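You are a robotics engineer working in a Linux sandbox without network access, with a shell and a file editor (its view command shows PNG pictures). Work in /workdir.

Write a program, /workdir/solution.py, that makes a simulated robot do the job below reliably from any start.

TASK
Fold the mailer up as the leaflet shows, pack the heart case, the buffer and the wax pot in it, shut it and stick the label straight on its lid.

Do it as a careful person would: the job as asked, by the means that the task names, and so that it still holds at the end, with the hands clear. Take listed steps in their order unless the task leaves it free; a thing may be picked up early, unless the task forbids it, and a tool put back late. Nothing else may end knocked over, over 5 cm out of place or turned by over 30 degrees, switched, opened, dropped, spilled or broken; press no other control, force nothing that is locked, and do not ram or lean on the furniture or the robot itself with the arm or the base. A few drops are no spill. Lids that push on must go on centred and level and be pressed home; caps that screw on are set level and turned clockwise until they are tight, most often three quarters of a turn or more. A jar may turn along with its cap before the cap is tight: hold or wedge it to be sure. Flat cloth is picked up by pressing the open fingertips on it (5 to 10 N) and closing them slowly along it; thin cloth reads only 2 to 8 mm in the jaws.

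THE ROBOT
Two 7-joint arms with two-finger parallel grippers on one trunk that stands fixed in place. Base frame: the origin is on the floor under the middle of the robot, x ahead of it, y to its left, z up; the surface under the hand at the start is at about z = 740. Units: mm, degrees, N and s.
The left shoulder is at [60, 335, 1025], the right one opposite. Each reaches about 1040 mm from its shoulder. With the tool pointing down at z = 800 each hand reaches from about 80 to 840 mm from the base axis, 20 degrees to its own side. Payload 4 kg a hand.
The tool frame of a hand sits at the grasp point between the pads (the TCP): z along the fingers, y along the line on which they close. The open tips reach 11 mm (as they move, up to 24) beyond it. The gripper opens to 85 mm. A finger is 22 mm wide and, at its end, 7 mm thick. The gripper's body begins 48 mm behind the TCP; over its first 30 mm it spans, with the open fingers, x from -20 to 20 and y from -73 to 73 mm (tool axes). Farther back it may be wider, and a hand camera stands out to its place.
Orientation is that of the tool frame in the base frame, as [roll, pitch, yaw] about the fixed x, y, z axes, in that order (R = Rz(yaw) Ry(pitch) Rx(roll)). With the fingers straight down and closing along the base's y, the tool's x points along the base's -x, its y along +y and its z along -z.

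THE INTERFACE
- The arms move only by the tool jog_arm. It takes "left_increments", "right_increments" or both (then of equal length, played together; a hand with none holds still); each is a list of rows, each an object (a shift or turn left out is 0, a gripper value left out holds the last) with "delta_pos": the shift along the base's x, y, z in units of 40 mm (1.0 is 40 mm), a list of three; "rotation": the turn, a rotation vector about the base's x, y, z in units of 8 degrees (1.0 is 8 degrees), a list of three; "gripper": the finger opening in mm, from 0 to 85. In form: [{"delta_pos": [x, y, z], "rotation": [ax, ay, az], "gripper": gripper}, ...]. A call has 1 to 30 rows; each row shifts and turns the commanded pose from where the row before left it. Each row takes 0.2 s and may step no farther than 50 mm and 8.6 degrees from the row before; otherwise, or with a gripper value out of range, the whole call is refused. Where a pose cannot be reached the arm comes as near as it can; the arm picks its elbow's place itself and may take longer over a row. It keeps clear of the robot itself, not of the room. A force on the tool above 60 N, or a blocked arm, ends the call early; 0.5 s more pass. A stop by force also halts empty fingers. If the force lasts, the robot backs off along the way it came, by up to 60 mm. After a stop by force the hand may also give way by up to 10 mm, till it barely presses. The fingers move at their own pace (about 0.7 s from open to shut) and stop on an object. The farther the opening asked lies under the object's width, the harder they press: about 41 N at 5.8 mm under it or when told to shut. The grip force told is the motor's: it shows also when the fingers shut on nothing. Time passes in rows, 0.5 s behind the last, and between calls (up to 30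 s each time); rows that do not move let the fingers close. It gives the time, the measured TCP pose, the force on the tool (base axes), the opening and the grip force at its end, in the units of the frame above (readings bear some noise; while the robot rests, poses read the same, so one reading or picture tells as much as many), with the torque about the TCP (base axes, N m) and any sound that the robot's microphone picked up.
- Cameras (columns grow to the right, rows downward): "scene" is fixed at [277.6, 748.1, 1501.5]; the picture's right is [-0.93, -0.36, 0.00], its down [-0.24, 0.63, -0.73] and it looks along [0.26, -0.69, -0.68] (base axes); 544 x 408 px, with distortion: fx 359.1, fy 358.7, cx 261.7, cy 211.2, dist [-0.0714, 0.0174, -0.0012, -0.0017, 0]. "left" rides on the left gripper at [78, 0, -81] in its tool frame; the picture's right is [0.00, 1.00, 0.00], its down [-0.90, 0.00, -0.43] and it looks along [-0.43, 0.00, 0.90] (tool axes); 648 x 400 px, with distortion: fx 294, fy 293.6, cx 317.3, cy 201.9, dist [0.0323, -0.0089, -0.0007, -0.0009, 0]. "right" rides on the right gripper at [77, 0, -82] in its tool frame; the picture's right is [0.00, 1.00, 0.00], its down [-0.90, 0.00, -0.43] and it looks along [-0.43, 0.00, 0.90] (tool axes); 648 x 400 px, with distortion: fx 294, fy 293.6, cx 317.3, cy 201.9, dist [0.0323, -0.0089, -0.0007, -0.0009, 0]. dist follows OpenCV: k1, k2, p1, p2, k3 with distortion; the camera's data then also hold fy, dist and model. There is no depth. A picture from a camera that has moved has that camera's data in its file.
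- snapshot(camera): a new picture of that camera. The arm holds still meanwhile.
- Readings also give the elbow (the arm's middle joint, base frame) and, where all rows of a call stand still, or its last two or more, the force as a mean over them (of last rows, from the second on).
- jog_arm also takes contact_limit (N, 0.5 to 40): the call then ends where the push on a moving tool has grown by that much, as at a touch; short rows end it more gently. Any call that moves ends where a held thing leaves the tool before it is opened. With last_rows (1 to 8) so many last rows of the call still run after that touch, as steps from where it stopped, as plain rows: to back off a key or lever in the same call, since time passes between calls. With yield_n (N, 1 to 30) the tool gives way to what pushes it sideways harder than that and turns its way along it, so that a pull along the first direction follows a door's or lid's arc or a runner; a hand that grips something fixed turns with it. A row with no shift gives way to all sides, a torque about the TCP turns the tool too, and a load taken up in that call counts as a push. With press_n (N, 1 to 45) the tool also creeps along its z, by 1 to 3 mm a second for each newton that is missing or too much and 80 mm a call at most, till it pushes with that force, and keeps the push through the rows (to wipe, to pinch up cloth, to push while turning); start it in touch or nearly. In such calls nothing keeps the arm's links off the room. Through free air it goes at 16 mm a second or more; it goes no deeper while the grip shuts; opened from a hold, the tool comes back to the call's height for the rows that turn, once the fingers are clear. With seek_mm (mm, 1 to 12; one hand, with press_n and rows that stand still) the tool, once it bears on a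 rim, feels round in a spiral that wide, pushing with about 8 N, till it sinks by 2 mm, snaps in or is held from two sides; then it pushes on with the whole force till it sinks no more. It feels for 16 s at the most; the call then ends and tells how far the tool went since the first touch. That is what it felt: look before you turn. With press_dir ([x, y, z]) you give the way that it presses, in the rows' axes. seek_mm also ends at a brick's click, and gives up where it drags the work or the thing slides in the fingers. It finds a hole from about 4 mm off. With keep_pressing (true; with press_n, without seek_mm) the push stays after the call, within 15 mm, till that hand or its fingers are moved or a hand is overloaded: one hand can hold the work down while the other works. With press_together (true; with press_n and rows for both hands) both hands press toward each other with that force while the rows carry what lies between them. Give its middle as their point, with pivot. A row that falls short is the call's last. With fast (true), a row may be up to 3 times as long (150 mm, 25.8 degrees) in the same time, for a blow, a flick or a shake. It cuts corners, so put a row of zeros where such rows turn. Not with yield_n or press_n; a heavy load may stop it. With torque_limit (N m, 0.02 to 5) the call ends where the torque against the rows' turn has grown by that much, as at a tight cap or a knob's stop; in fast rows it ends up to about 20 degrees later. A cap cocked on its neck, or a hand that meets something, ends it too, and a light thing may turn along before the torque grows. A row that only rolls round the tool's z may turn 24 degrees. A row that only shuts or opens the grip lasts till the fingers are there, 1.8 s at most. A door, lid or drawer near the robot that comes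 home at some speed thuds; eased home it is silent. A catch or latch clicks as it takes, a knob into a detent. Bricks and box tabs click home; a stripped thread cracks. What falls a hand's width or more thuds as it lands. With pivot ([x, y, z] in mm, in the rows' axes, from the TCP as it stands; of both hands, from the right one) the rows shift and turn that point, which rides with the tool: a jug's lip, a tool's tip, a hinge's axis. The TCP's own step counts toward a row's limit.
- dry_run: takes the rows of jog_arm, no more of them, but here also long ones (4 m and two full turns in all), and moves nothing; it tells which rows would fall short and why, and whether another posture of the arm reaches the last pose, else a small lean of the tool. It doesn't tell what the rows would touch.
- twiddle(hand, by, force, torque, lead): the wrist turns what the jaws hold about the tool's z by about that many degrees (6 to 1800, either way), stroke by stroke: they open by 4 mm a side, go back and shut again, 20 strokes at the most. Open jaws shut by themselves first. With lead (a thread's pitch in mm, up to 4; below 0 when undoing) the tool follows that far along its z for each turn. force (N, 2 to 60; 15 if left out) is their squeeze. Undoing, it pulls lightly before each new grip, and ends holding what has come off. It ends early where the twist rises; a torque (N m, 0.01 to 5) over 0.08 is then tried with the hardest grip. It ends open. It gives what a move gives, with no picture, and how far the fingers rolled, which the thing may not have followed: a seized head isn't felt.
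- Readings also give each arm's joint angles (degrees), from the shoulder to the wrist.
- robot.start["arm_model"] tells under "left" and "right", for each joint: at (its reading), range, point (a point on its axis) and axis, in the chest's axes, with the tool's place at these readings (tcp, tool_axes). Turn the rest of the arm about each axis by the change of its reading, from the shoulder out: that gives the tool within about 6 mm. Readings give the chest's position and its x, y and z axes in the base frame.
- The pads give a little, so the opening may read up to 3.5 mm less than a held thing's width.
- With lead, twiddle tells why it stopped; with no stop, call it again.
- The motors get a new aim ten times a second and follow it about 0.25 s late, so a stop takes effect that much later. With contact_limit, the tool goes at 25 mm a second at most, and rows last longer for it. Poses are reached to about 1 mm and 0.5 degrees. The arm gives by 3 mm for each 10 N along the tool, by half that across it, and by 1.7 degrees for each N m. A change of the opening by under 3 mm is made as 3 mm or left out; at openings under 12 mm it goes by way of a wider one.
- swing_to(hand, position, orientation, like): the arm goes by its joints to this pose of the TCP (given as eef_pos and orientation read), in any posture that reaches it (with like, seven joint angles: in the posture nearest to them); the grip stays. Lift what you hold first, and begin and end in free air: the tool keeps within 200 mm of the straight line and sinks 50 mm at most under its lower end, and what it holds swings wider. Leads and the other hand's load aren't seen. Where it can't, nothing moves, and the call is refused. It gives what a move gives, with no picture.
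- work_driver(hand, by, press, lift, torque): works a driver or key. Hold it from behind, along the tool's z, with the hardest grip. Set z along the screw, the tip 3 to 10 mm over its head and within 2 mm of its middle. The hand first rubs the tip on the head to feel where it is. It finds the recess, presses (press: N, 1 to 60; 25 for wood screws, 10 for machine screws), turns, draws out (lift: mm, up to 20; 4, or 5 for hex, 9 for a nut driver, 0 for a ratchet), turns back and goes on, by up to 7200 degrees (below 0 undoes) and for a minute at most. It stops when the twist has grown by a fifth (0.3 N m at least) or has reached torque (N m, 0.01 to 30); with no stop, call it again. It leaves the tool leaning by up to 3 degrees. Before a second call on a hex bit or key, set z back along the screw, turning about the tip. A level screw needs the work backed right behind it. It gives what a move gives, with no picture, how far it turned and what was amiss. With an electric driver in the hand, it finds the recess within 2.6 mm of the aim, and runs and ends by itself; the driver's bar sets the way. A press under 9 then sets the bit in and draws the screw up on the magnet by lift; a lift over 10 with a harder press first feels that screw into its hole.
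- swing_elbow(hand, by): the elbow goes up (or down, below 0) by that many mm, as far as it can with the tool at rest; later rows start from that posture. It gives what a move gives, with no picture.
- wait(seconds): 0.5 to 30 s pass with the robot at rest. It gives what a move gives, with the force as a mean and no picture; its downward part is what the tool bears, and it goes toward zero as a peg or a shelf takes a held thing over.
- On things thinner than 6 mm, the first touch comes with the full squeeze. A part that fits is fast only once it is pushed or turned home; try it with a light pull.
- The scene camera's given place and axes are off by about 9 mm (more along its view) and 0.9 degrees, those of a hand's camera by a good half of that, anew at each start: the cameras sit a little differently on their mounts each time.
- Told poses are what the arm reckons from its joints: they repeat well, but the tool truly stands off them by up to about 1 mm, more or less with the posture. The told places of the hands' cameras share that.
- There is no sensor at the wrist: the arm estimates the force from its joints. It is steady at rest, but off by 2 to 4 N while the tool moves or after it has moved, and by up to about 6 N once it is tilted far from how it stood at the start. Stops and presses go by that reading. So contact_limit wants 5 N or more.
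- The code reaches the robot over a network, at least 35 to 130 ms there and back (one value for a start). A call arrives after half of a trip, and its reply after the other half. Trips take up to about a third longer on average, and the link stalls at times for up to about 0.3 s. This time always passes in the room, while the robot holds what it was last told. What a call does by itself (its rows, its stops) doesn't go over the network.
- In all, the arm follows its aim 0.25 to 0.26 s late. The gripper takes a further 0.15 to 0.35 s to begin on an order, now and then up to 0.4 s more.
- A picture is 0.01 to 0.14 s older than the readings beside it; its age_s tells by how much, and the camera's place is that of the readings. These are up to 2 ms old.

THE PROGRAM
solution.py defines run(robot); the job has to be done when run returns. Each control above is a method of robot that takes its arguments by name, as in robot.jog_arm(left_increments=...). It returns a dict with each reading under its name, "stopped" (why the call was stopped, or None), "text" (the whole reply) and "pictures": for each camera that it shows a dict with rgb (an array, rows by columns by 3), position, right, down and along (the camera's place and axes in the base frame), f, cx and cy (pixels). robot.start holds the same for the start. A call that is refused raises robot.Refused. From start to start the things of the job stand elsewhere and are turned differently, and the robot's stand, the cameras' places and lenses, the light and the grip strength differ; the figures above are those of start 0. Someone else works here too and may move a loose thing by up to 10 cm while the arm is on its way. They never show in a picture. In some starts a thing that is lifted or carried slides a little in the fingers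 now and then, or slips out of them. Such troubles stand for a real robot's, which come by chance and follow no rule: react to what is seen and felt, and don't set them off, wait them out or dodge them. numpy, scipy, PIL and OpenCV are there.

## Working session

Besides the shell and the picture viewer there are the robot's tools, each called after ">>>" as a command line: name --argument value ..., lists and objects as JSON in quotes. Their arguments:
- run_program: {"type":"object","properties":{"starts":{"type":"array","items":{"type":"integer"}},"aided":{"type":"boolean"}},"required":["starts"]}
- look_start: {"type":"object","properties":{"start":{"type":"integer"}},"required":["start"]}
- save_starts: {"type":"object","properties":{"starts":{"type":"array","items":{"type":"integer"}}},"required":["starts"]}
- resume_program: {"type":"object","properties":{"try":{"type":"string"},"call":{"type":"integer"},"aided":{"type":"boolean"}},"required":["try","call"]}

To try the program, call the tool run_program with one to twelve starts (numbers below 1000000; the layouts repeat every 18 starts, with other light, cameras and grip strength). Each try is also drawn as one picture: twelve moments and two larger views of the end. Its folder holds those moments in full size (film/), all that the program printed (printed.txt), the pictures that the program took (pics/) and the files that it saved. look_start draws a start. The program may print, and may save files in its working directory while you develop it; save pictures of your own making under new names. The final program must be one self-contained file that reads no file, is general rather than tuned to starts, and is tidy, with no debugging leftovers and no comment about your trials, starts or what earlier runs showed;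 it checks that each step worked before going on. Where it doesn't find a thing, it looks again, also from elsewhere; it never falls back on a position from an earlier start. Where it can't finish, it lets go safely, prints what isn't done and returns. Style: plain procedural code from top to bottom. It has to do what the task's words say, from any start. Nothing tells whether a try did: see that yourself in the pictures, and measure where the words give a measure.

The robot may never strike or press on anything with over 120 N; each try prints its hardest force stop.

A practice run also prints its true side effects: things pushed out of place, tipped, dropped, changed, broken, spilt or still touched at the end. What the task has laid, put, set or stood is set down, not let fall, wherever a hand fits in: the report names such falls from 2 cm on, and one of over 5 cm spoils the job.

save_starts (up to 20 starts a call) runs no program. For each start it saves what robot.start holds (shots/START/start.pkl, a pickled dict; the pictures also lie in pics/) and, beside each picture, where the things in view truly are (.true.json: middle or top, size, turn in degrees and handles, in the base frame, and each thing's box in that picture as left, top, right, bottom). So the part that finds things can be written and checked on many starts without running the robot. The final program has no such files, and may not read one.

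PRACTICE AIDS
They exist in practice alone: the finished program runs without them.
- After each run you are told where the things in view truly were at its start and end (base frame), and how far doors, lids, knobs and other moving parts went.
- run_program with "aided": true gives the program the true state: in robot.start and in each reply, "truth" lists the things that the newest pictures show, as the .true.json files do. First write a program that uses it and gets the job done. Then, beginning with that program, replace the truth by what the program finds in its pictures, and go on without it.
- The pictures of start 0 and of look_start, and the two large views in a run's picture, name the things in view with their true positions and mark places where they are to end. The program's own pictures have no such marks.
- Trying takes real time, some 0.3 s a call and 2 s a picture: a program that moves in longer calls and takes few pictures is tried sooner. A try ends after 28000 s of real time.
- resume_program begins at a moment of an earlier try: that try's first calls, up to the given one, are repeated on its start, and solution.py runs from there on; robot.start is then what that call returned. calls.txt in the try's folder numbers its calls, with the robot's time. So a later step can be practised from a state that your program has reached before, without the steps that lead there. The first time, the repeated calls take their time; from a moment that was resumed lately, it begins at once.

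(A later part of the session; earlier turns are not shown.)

```bash
cd /workdir; cat src/20_vision.py src/30_fold.py src/50_shut.py
```

```text
# ---------------------------------------------------------------- pictures

def look(hand):
    """A picture from a hand camera, with a map of how teal each pixel is."""
    picture = dict(S.robot.snapshot(camera=hand)["pictures"][hand], hand=hand)
    return prepared(picture)


def prepared(picture):
    rgb = cv2.GaussianBlur(np.asarray(picture["rgb"], np.float32), (0, 0), 0.7)
    return dict(picture, rgb=rgb, teal=(rgb[..., 1] + rgb[..., 2]) / 2 - rgb[..., 0])


def project(picture, points, mount=None):
    """Pixels of base points; the mount corrects the camera's told place and axes."""
    mount = S.mount[picture["hand"]] if mount is None else mount
    axes = np.array([picture["right"], picture["down"], picture["along"]])
    seen = (points - np.asarray(picture["position"])) @ axes.T - mount[:3]
    seen = seen @ Rotation.from_rotvec(mount[3:], degrees=True).as_matrix()
    x, y = np.moveaxis(seen[..., :2] / np.maximum(seen[..., 2:], 10), -1, 0)
    k1, k2, p1, p2, k3 = picture["dist"]
    r2 = np.minimum(x * x + y * y, 2.5)
    scale = 1 + k1 * r2 + k2 * r2 ** 2 + k3 * r2 ** 3
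    x, y = (x * scale + 2 * p1 * x * y + p2 * (r2 + 2 * x * x),
            y * scale + 2 * p2 * x * y + p1 * (r2 + 2 * y * y))
    return np.stack([picture["f"] * x + picture["cx"], picture["fy"] * y + picture["cy"]], -1)


def sample(image, pixels):
    pixels = np.clip(pixels, -9, 9999).astype(np.float32)
    return cv2.remap(image, pixels[..., 0], pixels[..., 1], cv2.INTER_LINEAR)


def top_view(picture, frame, height, half, pitch):
    """A level square round the frame's origin as seen from above; rows run along u."""
    ticks = np.arange(-half, half + pitch / 2, pitch)
    u, v = np.meshgrid(ticks, ticks, indexing="ij")
    points = placed(np.c_[u.ravel(), v.ravel(), np.full(u.size, height)], frame)
    return sample(picture["rgb"], project(picture, points).reshape(*u.shape, 2))


def is_card(rgb):
    red, green, blue = np.moveaxis(rgb, -1, 0)
    return (np.minimum(green, blue) > 1.4 * red + 10) & (blue > 0.8 * green)


def outline(picture, solids, others, frame):
    """Points of convex solids that lie on the common outline, and their outward normals."""
    cover = np.zeros(picture["teal"].shape, np.uint8)
    points, normals = [], []
    for index, solid in enumerate(solids + others):
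        pixels = np.clip(project(picture, placed(solid, frame)), -3000, 3000)
        hull = cv2.convexHull(pixels.astype(np.float32), returnPoints=False).ravel()
        cv2.fillConvexPoly(cover, np.int32(pixels[hull] * 16), 1, shift=4)
        for a, b in zip(hull, np.roll(hull, -1)) if index < len(solids) else ():
            along = pixels[b] - pixels[a]
            length = np.linalg.norm(along)
            for part in np.arange(4, length - 3, 4) / max(length, 1):
                points.append(solid[a] + part * (solid[b] - solid[a]))
                normals.append(np.array([along[1], -along[0]]) / length)
    points, normals = np.reshape(points, (-1, 3)), np.reshape(normals, (-1, 2))
    pixels = project(picture, placed(points, frame))
    keep = np.all((pixels > 4) & (pixels < np.array(cover.shape[::-1]) - 5), axis=1)
    keep &= ~sample(cover, pixels[:, None] + normals[:, None] * [[2.5], [4], [6]]).any(axis=1)
    return points[keep], normals[keep]


def card_edges(picture, solids, others, frame, reach):
    """Where the picture shows the card's edge near the outline: points, normals, pixels."""
    points, normals = outline(picture, solids, others, frame)
    if not len(points):
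        return points, normals, normals, 0
    pixels = project(picture, placed(points, frame))
    offsets = np.arange(-reach - 4, reach + 4.1, 0.5)
    lines = pixels[:, None] + normals[:, None] * offsets[:, None]
    teal, rgb = sample(picture["teal"], lines), sample(picture["rgb"], lines)
    drop = teal[:, 5:-11] - teal[:, 11:-5]
    outside = rgb[:, 14:-2]
    drop[~is_card(rgb[:, 2:-14]) | is_card(outside) | (outside[..., 0] < 40)] = 0
    best = np.argmax(drop * np.exp(-0.5 * (offsets[8:-8] / reach) ** 2), axis=1)
    slope = np.maximum(-np.diff(teal), 0)[np.arange(len(best))[:, None], best[:, None] + np.arange(4, 12)] ** 2
    shift = offsets[best + 8] + slope @ np.arange(-1.75, 2, 0.5) / (slope.sum(axis=1) + 1e-6)
    found = drop.max(axis=1) > 12
    in_sight = np.sum(found | (rgb[:, len(offsets) // 2].max(axis=1) > 45))
    return points[found], normals[found], (pixels + normals * shift[:, None])[found], in_sight


def fit_card(pictures, solids, others=(), calibrate=False, reaches=(14, 8, 4, 3)):
    """Fit the mailer's frame (and the camera mounts) to the edges in the pictures.

    Returns the frame, the mounts, and the least share of a picture's outline that agrees.
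    """
    frame, mounts, share = S.frame, S.mount, 0.0
    start = np.r_[frame, mounts["left"], mounts["right"]]
    x = start[:15 if calibrate else 3]
    stiffness = np.r_[0.01, 0.01, 0.03, np.tile([0.1, 0.1, 0.1, 1, 1, 1], 2)][:len(x)]

    def unpack(x):
        x = np.r_[x, start[len(x):]]
        return tuple(x[:3]), {"left": x[3:9], "right": x[9:]}

    def misses(x):
        frame, mounts = unpack(x)
        return [np.sum((project(picture, placed(points, frame), mounts[picture["hand"]]) - pixels) * normals, axis=1)
                for picture, (points, normals, pixels, _) in zip(pictures, edges)]

    before = S.mount
    for reach in reaches:
        frame, S.mount = unpack(x)
        edges = [card_edges(picture, solids, list(others), frame, reach) for picture in pictures]
        if min(len(edge[0]) for edge in edges) < 15:
            break
        x = least_squares(lambda x: np.r_[np.concatenate(misses(x)), (x - start[:len(x)]) * stiffness],
                          x, loss="cauchy", f_scale=reach / 6).x
        share = min(np.sum(abs(miss) < 1.5) / edge[3] for miss, edge in zip(misses(x), edges))
    S.mount = before
    return (*unpack(x), share)


# ---------------------------------------------------------------- folding the walls

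HOLD = rx(10) * rz(-90)


def rolled(pose, angle, edge=149):
    """A pose tipped with the mailer about one of its side edges."""
    return turned(pose, np.array([0, -edge * np.sign(angle), 0]), rx(angle))


def front_grip(roll=0):
    return rolled(at(-59, -30, 42, HOLD), roll)


def back_grip(angle, roll=0, g=0, out=0):
    pose = at(114 + out * sin(15), 80 + out * cos(15), CARD / 2, lean(90, 15, 180), g=0)
    return jaws(rolled(turned(pose, np.array([59, 0, CARD / 2]), ry(-angle)), roll), g)


def holds_card(hand):
    return 1.5 < opening(hand) < 6


def crease_front_wall():
    """The left hand pins the floor; the right one lifts the wall's edge and folds it far over."""
    pin = lean(45, 0, 180)
    g, y = 50, 28.5
    move(left=[at(45, 45, 110, pin), at(45, 42, 16, pin)], right=[at(-155, 0, 100, g=g), at(-155, 0, 12, g=g)])
    move(left=at(35, 43, -12, pin), right=at(-152, 0, 0, rz(-5), g), step=9)
    move(right=at(-135, y, 0, rz(-5), g, y), step=4)
    under = rz(5) * rx(10)
    move(right=[at(-140, -y, 0, rz(-5) * rx(10), g, -y), at(-134, -y, 0.3, under, g, -y)], turn=3)
    arc = [at(u, 0, w, g=g) for u, w in [(-100, 48), (-70, 58), (-48, 56), (-30, 47), (-17, 33), (-14, 27)]]
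    move(right=[at(-131, -y, 14, under, g, -y), at(-120, -y, 30, under, g, -y)] + arc, step=14)
    pause(7)
    move(right=[at(-48, 0, 56, g=54), at(-90, 0, 65, g=54)], step=20)
    move(left=[at(45, 50, 45, pin), at(45, 150, 130, pin)], right=[at(-90, -10, 110, g=54), at(-62, -60, 210, HOLD, 85)])


def raise_front_wall():
    for _ in range(3):
        crease_front_wall()
        refit("right", FLOOR + BACK, [FRONT_UP])
        move(right=[at(-62, -40, 100, HOLD, 72), at(-62, -30, 44, HOLD, 72)], step=35)
        move(right=front_grip(), hold=3)
        if holds_card("right"):
            return
        grip("right", 72)
        move(right=at(-100, -40, 110, HOLD, 72))
    raise Trouble("the front wall does not stand up")


def slide_mailer(hand, place):
    """Slide the mailer, held by one wall, to another place on the table."""
    hold = aim(hand)
    move(**{hand: shifted(hold, (0, 0, 2))})
    S.frame = place
    move(**{hand: [shifted(hold, (0, 0, 2)), hold]}, step=20, turn=5)


def raise_back_wall():
    """The right hand tips the blank, so that the left one can take the back wall by its faces."""
    move(left=back_grip(0, 17, 36, 86), right=front_grip(17), turn=6)
    move(left=back_grip(0, 17, 36), step=30)
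    grip("left", 0)
    if not holds_card("left"):
        raise Trouble("the back wall is not in the fingers")
    way = [(15, 17), (30, 16), (45, 13), (60, 9), (75, 4), (90, 0)]
    move(left=[back_grip(*stage) for stage in way], right=[front_grip(roll) for _, roll in way], turn=6)
    move(left=shifted(aim("left"), (0, 0, -4)))
    grip("right", 44)
    move(right=[backed(aim("right"), 65), at(-30, -130, 190, lean(15, 0, 20, -1), 85)])
    refit("right", FLOOR, [FRONT_UP, BACK_UP])


def ear_pose(side, end, angle, out=0):
    """The fingertips behind an ear (end -1 is the front) that is folded by this angle."""
    gap = 11 * abs(cos(angle)) + 4.5 * sin(angle) + CARD / 2 + out
    return at(end * (59 - 38 * sin(angle) + gap * cos(angle)), side * (95 + 38 * cos(angle) + gap * sin(angle)),
              16, lean(50, 0, 0, side))


def fold_ears(side):
    hand, slant = HAND[side], lean(50, 0, 0, side)
    for end in (-1, 1):
        move(**{hand: [at(end * 95, side * 180, 50, slant), ear_pose(side, end, 0, 22)]})
        move(**{hand: [ear_pose(side, end, a) for a in (10, 30, 50, 70, 90, 110, 130, 145, 160)]}, step=14, hold=12)
        move(**{hand: [ear_pose(side, end, a, 3) for a in (130, 100, 70)] + [at(end * 20, side * 182, 50, slant)]}, step=30)


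def wall_turn(side, tilt, pitch=18):
    """The hands' attitude at a side wall; the left one looks away from the right one's camera."""
    return ry(-pitch) * lean(tilt, 0, 180) if side > 0 else lean(tilt, 0, 0, -1)


def wall_pose(side, rise, roll, tilt, g):
    """The outer finger on the inner wall, with the outer wall risen and both top creases rolled."""
    top = np.array([98 + 75 * cos(rise) + 7 * cos(rise + roll), CARD / 2 + 75 * sin(rise) + 7 * sin(rise + roll)])
    angle = rise + 2 * roll
    v, w = top + (42 * cos(angle) + 5 * sin(angle), 42 * sin(angle) - 5 * cos(angle))
    return at(-12, side * v, w, wall_turn(side, tilt, 18 * rise / 90), g, g / 2 + 3.5)


def astride_pose(side, tilt, g, w=72, squeeze=0):
    """The fingers astride the wall's top, the outer one flat against its outside."""
    position, rotation, _ = at(-23.7 if side > 0 else -12, side * 99.35, w, wall_turn(side, tilt), g, -g / 2)
    return position + rotation.apply([0, 0, 38]), rotation, max(6, g - squeeze)


def fold_side_wall(side):
    """Raise the outer wall, roll the inner one over the ears and press its tabs into the slots."""
    hand, other = HAND[side], HAND[-side]
    hold = aim(other)
    tipped = rolled(hold, 13, 99.5) if side > 0 else rolled(hold, -10)
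    low = wall_turn(side, 53, 0)
    move(**{hand: [at(-12, side * 280, 55, low), at(-12, side * 275, 24 if side > 0 else 16, low)], other: [hold, tipped]})
    move(**{hand: at(-12, side * 228, 22 if side > 0 else 16, low)}, step=30)
    move(**{hand: wall_pose(side, 20, 0, 53, 0), other: hold}, turn=4)
    way = [(32, 1, 53, 0), (45, 2, 52, 0), (60, 4, 50, 0), (75, 6, 45, 0), (90, 8, 40, 0)]
    move(**{hand: [wall_pose(side, *stage) for stage in way]}, step=20)
    way = [(14, 36, 12), (20, 32, 24), (26, 29, 36), (32, 26, 48), (38, 23, 58), (45, 20, 62)]
    move(**{hand: [wall_pose(side, 90, *stage) for stage in way]}, step=20)
    move(**{hand: [wall_pose(side, 90, *stage) for stage in [(51, 15, 59), (56, 9, 55), (62, 3, 48)]]}, step=20)
    move(**{hand: [astride_pose(side, -4, 45, 76), astride_pose(side, -10, 41, 74), astride_pose(side, -15, 37)]})
    for tilt, g in [(-12, 31), (-9, 25), (-6, 19), (-3, 14), (0, 9.7)]:
        move(**{hand: astride_pose(side, tilt, g, squeeze=4)})
    upright = wall_turn(side, 0)
    move(**{hand: at(-12, side * 94.5, 0.5 if side > 0 else -9.5, upright, 6)}, step=5)
    grip(hand, 13)
    move(**{hand: at(-12, side * 94.5, 40, upright, 13)}, step=20)


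def change_sides():
    """The right hand holds the finished wall, and the left one lets go of the back wall."""
    grip("right", 0)
    move(left=shifted(aim("left"), (0, 0, 4)))
    grip("left", 36)
    move(left=[backed(aim("left"), 95), at(30, 210, 100, lean(65, 0, 180)), at(-20, 210, 90, lean(50, 0, 270)),
               at(-60, 195, 65, lean(50))])


def fold_walls(place):
    raise_front_wall()
    slide_mailer("right", place)
    raise_back_wall()
    fold_ears(-1)
    fold_side_wall(-1)
    change_sides()
    fold_ears(1)
    move(left=[at(0, 230, 90, lean(53, 0, 270)), at(-12, 280, 60, lean(53, 0, 180))])
    fold_side_wall(1)


# ---------------------------------------------------------------- shutting the lid

HINGE = np.array([59, 0, 76.35])
LID = 114


def corner_pose(side, g=0, out=0):
    """The fingers on a top corner of the upright lid."""
    return at(59, side * (58 + out * 0.707), 173 + out * 0.707, lean(45, 0, 270 if side > 0 else 90, side), g)


def wing_pose(side, angle, out=0):
    gap = 11 * abs(cos(angle)) + 3 * sin(angle) + CARD / 2 + out
    return at(59 - 45 * sin(angle) + gap * cos(angle), side * (87 + 45 * cos(angle) + gap * sin(angle)), 136,
              lean(65, -angle / 15, 180 * (side > 0), side))


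def fold_wing(side):
    hand, slant = HAND[side], lean(65, 0, 180 * (side > 0), side)
    move(**{hand: [at(20, side * 195, 150, slant), at(90, side * 190, 140, slant), wing_pose(side, 0, 12)]})
    move(**{hand: [wing_pose(side, a) for a in (10, 30, 50, 70, 90, 110, 130, 145, 160, 170, 178)]}, step=14)
    pause(4)
    move(**{hand: [wing_pose(side, a, 4) for a in (150, 120, 90)] + [at(0, side * 160, 150, slant)]}, step=30)


def take_corner(side):
    hand = HAND[side]
    move(**{hand: [corner_pose(side, 36, 90), corner_pose(side, 36)]})
    grip(hand, 0)


def fold_wings():
    """Each wing is folded flat against the lid while the other hand holds the lid."""
    move(left=at(-20, 150, 150, lean(40, 0, 180)), right=at(-20, -170, 210, lean(30, 0, 45, -1), 36))
    take_corner(-1)
    fold_wing(1)
    move(left=at(10, 170, 220, lean(55, 0, 225), 36))
    take_corner(1)
    grip("right", 30)
    move(right=[corner_pose(-1, 30, 90), at(10, -190, 200, lean(55, 0, 45, -1))])
    fold_wing(-1)


def steady_pose(w):
    """One finger on top of the right wall."""
    return at(-15, -96, w, lean(35, 0, 0, -1), 14, 7)


def tuck_grip(angle, g=0, out=0):
    pose = at(59, 58 + out * sin(70), HINGE[2] + LID + 50 + out * cos(70), lean(70, 0, 270), g)
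    return turned(turned(pose, HINGE + (0, 0, LID), ry(-angle)), HINGE, ry(angle / 20))


def vee_pose(lid, tuck, g=None, out=0):
    """One finger on the tuck flap and the other behind the lid, at these two fold angles."""
    angle = lid + tuck
    gap = CARD / 2 + out + 7 * max(0, cos(angle))
    u = 59 - LID * sin(lid) - 36 * sin(angle) + gap * cos(angle)
    w = HINGE[2] + LID * cos(lid) + 36 * cos(angle) + gap * sin(angle)
    if g is None:
        g = 59 - (w - HINGE[2]) * sin(lid) / cos(lid) + CARD / 2 / cos(lid) - u
    return at(u, 0, w, rz(90), g, g / 2)


def lid_pose(angle, radius, g, tilt=0):
    """The rear finger on the lid, this far from its hinge."""
    return at(59 - radius * sin(angle) + CARD / 2 * cos(angle), 0, HINGE[2] + radius * cos(angle) + CARD / 2 * sin(angle),
              ry(-tilt) * rz(90), g, -g / 2)


def crease_tuck_flap():
    move(right=[steady_pose(110), steady_pose(82)])
    move(right=steady_pose(62), step=6)
    grip("left", 24)
    move(left=[corner_pose(1, 24, 60), tuck_grip(0, 30, 50), tuck_grip(0, 30)])
    grip("left", 0)
    move(left=[tuck_grip(a) for a in (16, 32, 48, 64, 80, 94)], hold=10)
    move(left=[tuck_grip(a) for a in (80, 66, 52)])
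    grip("left", 24)
    move(left=[tuck_grip(52, 24, 55), at(0, 110, 270, lean(35, 0, 150), 40), at(10, 20, 270, lean(8, 0, 95), 44), vee_pose(0, 55, 44, 30)])


def tuck_in():
    """Bring the lid down with the flap bent under it, so that the flap enters behind the front wall."""
    way = [(0, 60, 44), (5, 75, 44), (9, 90, 42), (14, 100), (25, 105), (37, 111), (46, 116)]
    move(left=[vee_pose(*stage) for stage in way], step=14)
    move(left=[turned(vee_pose(46, 116), HINGE, ry(-a)) for a in (7, 14, 20)])
    for stage in [(68, 74, 48, 15), (74, 78, 52, 8)]:
        move(left=lid_pose(*stage), step=10)
    move(left=[lid_pose(80, 82, 52)] + [lid_pose(a, 85, 50) for a in (86, 90, 93, 96)], step=6)
    pause(3)
    move(left=shifted(aim("left"), (0, 0, 30)), step=10)


def shut_lid():
    fold_wings()
    crease_tuck_flap()
    tuck_in()
```

```bash
cd /workdir; cat dev/build.py dev/tail.py dev/mock.py dev/t1.py dev/vis.py dev/layouts.py dev/w2.py dev/w3.py; cat dev/kin.py
```

```text
# build.py [body.py [mark.pkl]] -> solution.py ; no args = the final program
import sys,glob,pickle,base64
src=''.join(open(f).read() for f in sorted(glob.glob('/workdir/src/*.py')))
if len(sys.argv)>1:
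    model=pickle.load(open('/workdir/shots/0/start.pkl','rb'))['arm_model']
    blob=base64.b64encode(open(sys.argv[2],'rb').read()).decode() if len(sys.argv)>2 else None
    kin=open('/workdir/dev/kin.py').read()
    src+=f"\n_k={{}}; exec({kin!r},_k); clearance=_k['clearance']\nMODEL={model!r}\nBLOB={blob!r}\n"+open('/workdir/dev/tail.py').read()+open(sys.argv[1]).read()
open('/workdir/solution.py','w').write(src)
# ================= development aids (not part of the final program)
import pickle, sys, time, base64
np.set_printoptions(suppress=True, linewidth=200)
D = SimpleNamespace(n=0, T={}, seen=[], k=0, log=open('log.txt', 'w'))
def say(*a):
    print(*a, file=D.log, flush=True)
def note(r):
    for t in r.get('truth', []) or []: D.T[t['name']] = t
    D.seen = [t['name'] for t in r.get('truth', []) or []]
def truth_frame(name='mailer'):
    t = D.T[name]; return (t['centre'][0], t['centre'][1], (t['yaw'] + 270) % 360 - 180)
def line(kind, who, r):
    s = f"#{D.n} t{r['time_s']:.0f} {who}:"
    for h in HANDS:
        g = r[h + '_opening']; R = Rotation.from_euler('xyz', r[h + '_orientation'], degrees=True)
        tip = local(np.array(r[h + '_eef_pos']) + R.apply([0, 0, np.sqrt(57**2 - (g / 2 - 6)**2) - 32.7]), S.frame)
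        s += f" {h[0].upper()}{np.round(tip, 1).tolist()} g{g:.1f} F{np.round(rz(-S.frame[2]).apply(r[h + '_wrist_force'])).astype(int).tolist()}"
    s = s.replace(', ', ',') + ' gap%.0f/%.0f' % clearance(MODEL, r)
    if 'mailer' in D.T:
        m = D.T['mailer']; short = lambda n: ''.join(w[0] for w in n.split()[1:]) if n != 'mailer lid' else 'lid'
        s += f" |{np.array(m['centre']).astype(int).tolist()}{m['yaw'] + 90:.0f}/{m.get('tilt')} ".replace(', ', ',') + ' '.join(f"{short(n)}={D.T[n]['now']:.0f}" for n in sorted(D.seen) if abs(D.T[n].get('now', 0)) > 1)
    say(s)
    say('   J', *[str(np.round(r[h + '_joint angles']).astype(int).tolist()).replace(' ', '') + str(np.round(r[h + '_elbow']).astype(int).tolist()).replace(' ', '') for h in HANDS])
    extra = [l for l in r['text'].split('\n') if l and not l.startswith(('left_', 'right_', 'chest', 'time_s', 'stops so'))]
    if extra: say('   !!', ' | '.join(extra)[:300])
class Spy:
    def __init__(self, robot): self.robot = robot; self.start = robot.start; self.Refused = robot.Refused; note(robot.start)
    def __getattr__(self, name):
        def call(**kw):
            f = sys._getframe(1)
            while f.f_code.co_name in ('move', 'grip', 'pause', 'swing', 'look'): f = f.f_back
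            r = getattr(self.robot, name)(**kw); D.n += 1; note(r)
            if name == 'snapshot':
                pic = dict(r['pictures'][kw['camera']]); pic['truth'] = r.get('truth'); pic['hand'] = kw['camera']; pic['who'] = f.f_code.co_name; pic['frame'] = S.frame; pic['mount'] = S.mount
                pic['reading'] = {k: v for k, v in S.reading.items() if k not in ('pictures', 'truth')}
                pickle.dump(pic, open(f'pic{D.n:03d}.pkl', 'wb')); say(f'#{D.n} pic', kw['camera'], f.f_code.co_name)
            elif name != 'dry_run': line(name, f.f_code.co_name, r)
            return r
        return call
def mark(tag):
    d = {k: v for k, v in vars(S).items() if k not in ('robot', 'reading', 'aim')}
    d['aim'] = {h: (p, r.as_quat(), g) for h, (p, r, g) in S.aim.items()}
    pickle.dump((D.n, d), open(f'mark_{tag}.pkl', 'wb')); say('MARK', tag, D.n)
def restore(robot, blob):
    begin(robot)
    D.n, d = pickle.loads(base64.b64decode(blob)); vars(S).update(d)
    S.aim = {h: (p, Rotation.from_quat(q), g) for h, (p, q, g) in d['aim'].items()}
"""kinematic mock of the robot: min-norm IK with soft limit avoidance"""
import sys,pickle,numpy as np
sys.path.insert(0,'/workdir/dev')
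from kin import *
ARM=pickle.load(open('/workdir/shots/0/start.pkl','rb'))['arm_model']
LO=np.array([r[0] for r in ARM['left']['range']]); HI=np.array([r[1] for r in ARM['left']['range']])
def ik(hand,p1,r1,q,it=25,push=0.0,pref=None):
    q=np.array(q,float)
    for i in range(it):
        pts,axs,p,R=fk(ARM[hand],q)
        e=np.r_[(p1-p)/300,(r1*Rot.from_matrix(R).inv()).as_rotvec()]
        if i>2 and np.linalg.norm(e)<3e-4: break
        J=np.vstack([np.cross(axs,p-pts).T/300,axs.T])
        W=np.ones(7)
        for k in range(2):
            Jw=J*W; Ji=(Jw.T@np.linalg.inv(Jw@Jw.T+1e-4*np.eye(6)))*W[:,None]; dq=Ji@e
            W=np.where(((q>=HI-1e-6)&(dq>0))|((q<=LO+1e-6)&(dq<0)),0.02,W)
        if i<2:
            g=np.clip((LO+12-q),0,None)-np.clip(q-(HI-12),0,None)
            dq+=(np.eye(7)-Ji@J)@np.radians(g)*push
        if pref is not None and i<it-8: dq+=(np.eye(7)-Ji@J)@np.radians(np.array(pref)-q)*0.3
        dq*=min(1,0.3/(abs(dq).max()+1e-9)); q=np.clip(q+np.degrees(dq),LO,HI)
    return q,np.linalg.norm(e[:3])*300+np.degrees(np.linalg.norm(e[3:])),pts
class Mock:
    class Refused(Exception): pass
    def __init__(s,start=0,verbose=True):
        st=pickle.load(open(f'/workdir/shots/{start}/start.pkl','rb')); s.start=st; s.t=0; s.v=verbose; s.q={}; s.p={}; s.hist=[]; s.n=0
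        for h in('left','right'):
            s.q[h]=np.array(st[h+'_joint angles']); s.p[h]=[np.array(st[h+'_eef_pos']),Rot.from_euler('xyz',st[h+'_orientation'],degrees=True),85.]
    def reply(s):
        r={'stopped':None,'text':'click, click','time_s':s.t}
        for h,(p,R,g) in s.p.items():
            r.update({h+'_eef_pos':p.tolist(),h+'_orientation':R.as_euler('xyz',degrees=True).tolist(),h+'_opening':max(g,3),h+'_joint angles':s.q[h],h+'_wrist_force':[0,0,0],h+'_finger_force':0})
        return r
    def who(s):
        f=sys._getframe(2)
        while f.f_code.co_name in('move','grip','pause','swing','look'): f=f.f_back
        return f.f_code.co_name+':'+str(f.f_lineno)
    def jog_arm(s,**kw):
        n=len(next(iter(kw.values()))); err={'left':0,'right':0}; gp=[999,999]; who=s.who()
        for i in range(n):
            for h in('left','right'):
                if h+'_increments' not in kw: continue
                row={'delta_pos':[0,0,0],'rotation':[0,0,0],**kw[h+'_increments'][i]}; P=s.p[h]
                assert np.linalg.norm(row['delta_pos'])<=1.25 and np.linalg.norm(row['rotation'])*8<=8.6 and 0<=row['gripper']<=85,row
                s.p[h]=P=[P[0]+np.array(row['delta_pos'])*40,Rot.from_rotvec(np.array(row['rotation'])*8,degrees=True)*P[1],row['gripper']]
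                s.q[h],e,pts=ik(h,P[0],P[1],s.q[h],push=0.5); err[h]=max(err[h],e)
            gp=np.minimum(gp,clearance(ARM,s.reply()))
            s.hist.append((who,{h:(*s.p[h],s.q[h].copy()) for h in s.p}))
        s.t+=n*0.2+0.6; s.n+=1
        bad=max(err.values())>1 or gp[0]<8 or gp[1]<15
        if s.v or bad: print(f'{who} t{s.t:.0f}',*[h[0]+str(np.round(s.q[h]).astype(int).tolist()).replace(' ','')+(f' ERR{err[h]:.0f}' if err[h]>1 else '') for h in s.q],'gap%.0f/%.0f'%tuple(gp))
        return s.reply()
    def swing_to(s,hand,position,orientation,like):
        R=Rot.from_euler('xyz',orientation,degrees=True); s.p[hand]=[np.array(position),R,s.p[hand][2]]
        s.q[hand],e,_=ik(hand,np.array(position),R,like,it=60); s.t+=4
        if s.v or e>1: print('swing',hand,np.round(s.q[hand]).astype(int),f'{e:.1f}')
        return s.reply()
    def wait(s,seconds): s.t+=seconds; return s.reply()
def run(robot):
    robot=Spy(robot); begin(robot)
    snap=lambda h: robot.snapshot(camera=h)
    swing('right',at(430,-330,340,g=85),[0,15,-20,90,5,75,150])
    swing('left',at(430,330,340,g=85),[0,15,-20,90,5,75,150])
    snap('left'); snap('right')
    S.frame=truth_frame()
    R=lambda: rz(-S.frame[2])
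    move(left=at(60,60,280,R()*lean(25,0,90),g=85),right=at(20,-210,280,R()*rz(90),g=85))
    snap('left'); snap('right')
    move(left=at(40,110,230,R()*ry(-20)*lean(25,0,180),g=85),right=at(-120,-130,230,R(),g=85))
    snap('left'); snap('right')
    if robot.start['left_eef_pos'][0]<419:
        S.frame=BASE
        try: move(right=at(1000,-330,300))
        except Trouble as e: say('T',e)
        move(right=at(430,-330,300))
import glob,pickle,sys
for f in sorted(glob.glob('/workdir/src/*.py')): exec(open(f).read())
np.set_printoptions(suppress=True,linewidth=200,precision=2)
S.mount={h:np.zeros(6) for h in HANDS}
def pics(d): return [prepared(pickle.load(open(f,'rb'))) for f in sorted(glob.glob(f'/workdir/runs/{d}/pic*.pkl'))]
def tf(p,name='mailer'):
    for t in p['truth']:
        if t['name']==name: return (t['centre'][0],t['centre'][1],(t['yaw']+270)%360-180)
def draw(p,solids,others,frame,k=2):
    im=cv2.resize(np.uint8(p['rgb']),None,fx=k,fy=k,interpolation=cv2.INTER_CUBIC)
    pts,n=outline(p,solids,list(others),frame)
    for x,y in (project(p,placed(pts,frame))+.5)*k-.5: cv2.circle(im,(int(x*16),int(y*16)),14,(255,0,0),-1,cv2.LINE_AA,4)
    return im[::-1,::-1]
def save(ims,cols,f='/tmp/a.png'):
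    ims=list(ims); ims+=[ims[0]*0]*(-len(ims)%cols)
    cv2.imwrite(f,np.uint8(np.clip(np.vstack([np.hstack(ims[i:i+cols]) for i in range(0,len(ims),cols)]),0,255))[...,::-1])
import json,glob,numpy as np,cv2
def things(s):
    T={}
    for f in glob.glob(f'/workdir/shots/{s}/pics/*.true.json'):
        d=json.load(open(f))
        for t in (d if isinstance(d,list) else d['things']): T[t['name']]=t
    return T
half=[(-134,0),(-134,94.5),(-130,95),(-130,140),(-120,149),(-61,149),(-59,98),(-59,173),(-55,180),(-52,252),(52,252),(55,180),(59,173),(59,98),(61,149),(120,149),(130,140),(130,95),(134,87),(140,87),(160,130),(187,151),(220,151),(242,87),(248,81),(317,75),(317,0)]
BL=np.array(half+[(u,-v) for u,v in half[::-1]])
def rot(a): a=np.radians(a); return np.array([[np.cos(a),-np.sin(a)],[np.sin(a),np.cos(a)]])
if __name__=='__main__':
    ims=[]
    for s in range(18):
        T=things(s); im=np.full((240,380,3),255,np.uint8)
        px=lambda P:np.int32(np.c_[(620-P[:,1])/3.2,(1000-P[:,0])/3.2])
        for x in range(300,1000,100): cv2.line(im,*map(tuple,px(np.array([[x,620],[x,-600]])).tolist()),(225,225,225))
        for y in range(-500,700,100): cv2.line(im,*map(tuple,px(np.array([[250,y],[1000,y]])).tolist()),(225,225,225) if y else (150,150,150))
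        m=T['mailer']; cv2.fillPoly(im,[px(BL@rot(m['yaw']+90).T+m['centre'][:2])],(150,140,30))
        line=f"{s:2d} M{m['centre'][:2]} {m['yaw']+90}"
        for n,c in[('heart case',(0,0,255)),('buffer',(30,70,130)),('wax pot',(0,200,230)),('label',(180,180,180))]:
            if n not in T: line+=f' {n}?'; continue
            t=T[n]; q=np.array([[-1,-1],[1,-1],[1,1],[-1,1]])*np.array(t['size'][:2])/2
            if n=='label': cv2.fillPoly(im,[px((np.array([[-1,-1],[1,-1],[1,1],[-1,1]])*[60,60]+[0,37])@rot(t['yaw']).T+t['centre'][:2])],(90,20,20))
            cv2.fillPoly(im,[px(q@rot(t['yaw']).T+t['centre'][:2])],c)
            line+=f" {n[:3]}{[int(v) for v in t['centre'][:2]]}{t['yaw']:.0f}"
        print(line)
        cv2.putText(im,str(s),(5,20),0,0.7,(0,0,0),2); cv2.rectangle(im,(0,0),(379,239),(0,0,0)); ims.append(im)
    ims+=[ims[0]*0]*2
    cv2.imwrite('/tmp/a.png',np.vstack([np.hstack(ims[i:i+4]) for i in range(0,20,4)]))
import sys; sys.path.insert(0,'/workdir/dev')
exec(open('/workdir/dev/vis.py').read())
import mock,io,contextlib,itertools
from multiprocessing import Pool
def refit(*a,**k): pass
def holds_card(h): return True
def trial(W):
    M=mock.Mock(0,False); begin(M); S.frame=W; out=io.StringIO()
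    with contextlib.redirect_stdout(out):
        if sys.argv[1]=='walls':
            swing('left',at(45,150,130,lean(45,0,180)),[-19,62,-44,67,-8,68,12]); swing('right',front_grip(),[15,39,-24,107,12,31,47])
            raise_back_wall(); fold_ears(-1); fold_side_wall(-1); change_sides(); fold_ears(1)
            move(left=[at(0, 230, 90, lean(53, 0, 270)), at(-12, 280, 60, lean(53, 0, 180))]); fold_side_wall(1)
        else:
            swing('left',at(-20,150,150,lean(40,0,180)),[-9,32,-10,111,-48,50,36]); swing('right',at(-20,-170,210,lean(30,0,45,-1)),[-32,45,-50,100,4,43,76])
            shut_lid()
    L=out.getvalue().strip().split('\n')
    return W,[l.split()[0]+' '+' '.join(w for w in l.split()[2:] if w.startswith(('ERR','gap'))).replace('gap','g')+('L' if 'ERR' in l.split(' r[')[0] else 'R' if 'ERR' in l else '') for l in L if l]
if __name__=='__main__':
    for W,L in Pool(2).imap(trial,eval(sys.argv[2])): print(W,'ok' if not L else f'{len(L)}: '+'; '.join(L[:3]))
import sys; sys.path.insert(0,'/workdir/dev')
exec(open('/workdir/dev/vis.py').read())
import mock,kin
def refit(*a,**k): pass
def holds_card(h): return True
W=(490,0,0); M=mock.Mock(0,False); begin(M); S.frame=W
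swing('left',at(45,120,200,lean(30,0,180)),[0,45,-15,90,10,50,-30])
fold_walls(W); n1=len(M.hist)
grip('right',24); grip('left',24); move(left=backed(aim('left'),70),right=backed(aim('right'),70))
swing('left',at(-20,150,150,lean(40,0,180)),[-9,32,-10,111,-48,50,36])
shut_lid()
im=np.full((700,1100,3),255,np.uint8); px=lambda u,v:(int(550-v),int(400-u))
for lim,col in((75+8,(255,200,120)),(17+4,(0,0,220))):
    for who,st in M.hist:
        for h,(p,R,g,q) in st.items():
            a,b=kin.spheres(mock.ARM[h],q,g,p,R.as_matrix()); s=np.vstack([a,b]); s[:,:3]=local(s[:,:3],W)
            for x,y,z,r in s[s[:,2]-s[:,3]<lim]: cv2.circle(im,px(x,y),int(np.sqrt(r*r-max(0,z-lim)**2)),col,-1)
for so in BLANK: cv2.polylines(im,[cv2.convexHull(np.int32([px(u,v) for u,v,w in so]))],True,(0,120,0))
for u in range(-300,400,50):
    for v in range(-550,550,50): cv2.circle(im,px(u,v),2 if u%100==0 and v%100==0 else 1,(0,0,0),-1)
from layouts import things
for s in range(18):
    T=things(s); m=T['mailer']['centre']; t=T['label']
    f=(t['centre'][0]-m[0],t['centre'][1]-m[1],t['yaw']+90)
    P=placed(block(-45.5,94,58),f); cv2.polylines(im,[cv2.convexHull(np.int32([px(u,v) for u,v,w in P]))],True,(150,0,150)); cv2.putText(im,str(s),px(f[0],f[1]),0,0.5,(150,0,150))
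    for n in('heart case','buffer','wax pot'):
        t=T[n]; f=(t['centre'][0]-m[0],t['centre'][1]-m[1],t['yaw']); P=placed(block(-t['size'][0]/2,t['size'][0]/2,t['size'][1]/2),f)
        cv2.polylines(im,[cv2.convexHull(np.int32([px(u,v) for u,v,w in P]))],True,(90,90,90)); cv2.putText(im,str(s),px(f[0],f[1]+8),0,0.45,(0,0,0))
cv2.imwrite('/tmp/a.png',im)
import numpy as np
from scipy.spatial.transform import Rotation as Rot
def rotm(ax,a):
    K=np.array([[0,-ax[2],ax[1]],[ax[2],0,-ax[0]],[-ax[1],ax[0],0]]);return np.eye(3)+np.sin(a)*K+(1-np.cos(a))*K@K
def fk(m,q,chest=np.array([0,0,1025.])):
    R=np.eye(3);t=np.zeros(3);pts=[];axs=[]
    for a0,p,ax,a in zip(m['at'],m['point'],m['axis'],q):
        p=R@np.array(p)+t; ax=R@(np.array(ax)/np.linalg.norm(ax)); pts.append(p+chest);axs.append(ax)
        r=rotm(ax,np.radians(a-a0)); R=r@R; t=r@(t-p)+p
    return np.array(pts),np.array(axs),R@np.array(m['tcp'])+t+chest,R@np.array(m['tool_axes']).T
def reach_(g): return np.sqrt(57**2-(g/2-6)**2)-32.7
def hand_spheres(g):
    """(x,y,z,r) in the tool frame"""
    t=reach_(g);s=[]
    for sg in(-1,1):
        for z in(4,12,20,28,36):
            for x in(-7,0,7): s.append((x,sg*(g/2+3.5),t-z,4))
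            if z>4:
                for x in(-5,5): s.append((x,sg*(g/2+8),t-z,5))
        a=np.array([sg*(g/2+25),t-52]); b=np.array([sg*(55+8*g/85),-65-25*g/85]); c=np.array([sg*(g/2+10),t-45]); d=np.array([sg*13,-80])
        for f in np.linspace(0,1,5):
            for x in(-9,9):
                p=a+(b-a)*f; s.append((x,p[0],p[1],9))
                p=c+(d-c)*f; s.append((x*1.3,p[0],p[1],7))
    s+=[(0,y,-70,19) for y in(-15,15)]+[(0,y,-88,19) for y in(-23,0,23)]
    s+=[(0,0,-z,40) for z in(135,160,185,210,235,260,285)]+[(x,y,-112,10) for x,y in[(28,0),(-28,0),(20,20),(20,-20),(-20,20),(-20,-20),(0,28),(0,-28)]]
    s+=[(-48,y,-z,11) for y in(-10,10) for z in(96,115)]
    s+=[(84,0,-101,19),(62,0,-115,7),(48,0,-121,7)]+[(62,y,-158,19) for y in(-28,0,28)]
    return np.array(s,float)
def arm_spheres(pts):
    s=[]
    for i,j,r in[(1,3,48),(3,5,44)]:
        for f in np.linspace(0,1,9): s.append((*(pts[i]+(pts[j]-pts[i])*f),r+(8 if f in(0,1) else 0)))
    return np.array(s)
def spheres(m,q,g,p=None,R=None):
    pts,_,p0,R0=fk(m,q)
    if p is None: p,R=p0,R0
    h=hand_spheres(g); h[:,:3]=h[:,:3]@R.T+p
    return h,arm_spheres(pts)
def gap(a,b):
    return (np.linalg.norm(a[:,None,:3]-b[None,:,:3],axis=2)-a[:,None,3]-b[None,:,3]).min()
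def clearance(model,r):
    o={}
    for h in('left','right'):
        o[h]=spheres(model[h],r[h+'_joint angles'],r[h+'_opening'],np.array(r[h+'_eef_pos']),Rot.from_euler('xyz',r[h+'_orientation'],degrees=True).as_matrix())
    L,R=o['left'],o['right']
    return gap(L[0],R[0]),min(gap(L[1],R[1]),gap(L[0],R[1]),gap(L[1],R[0]))
```

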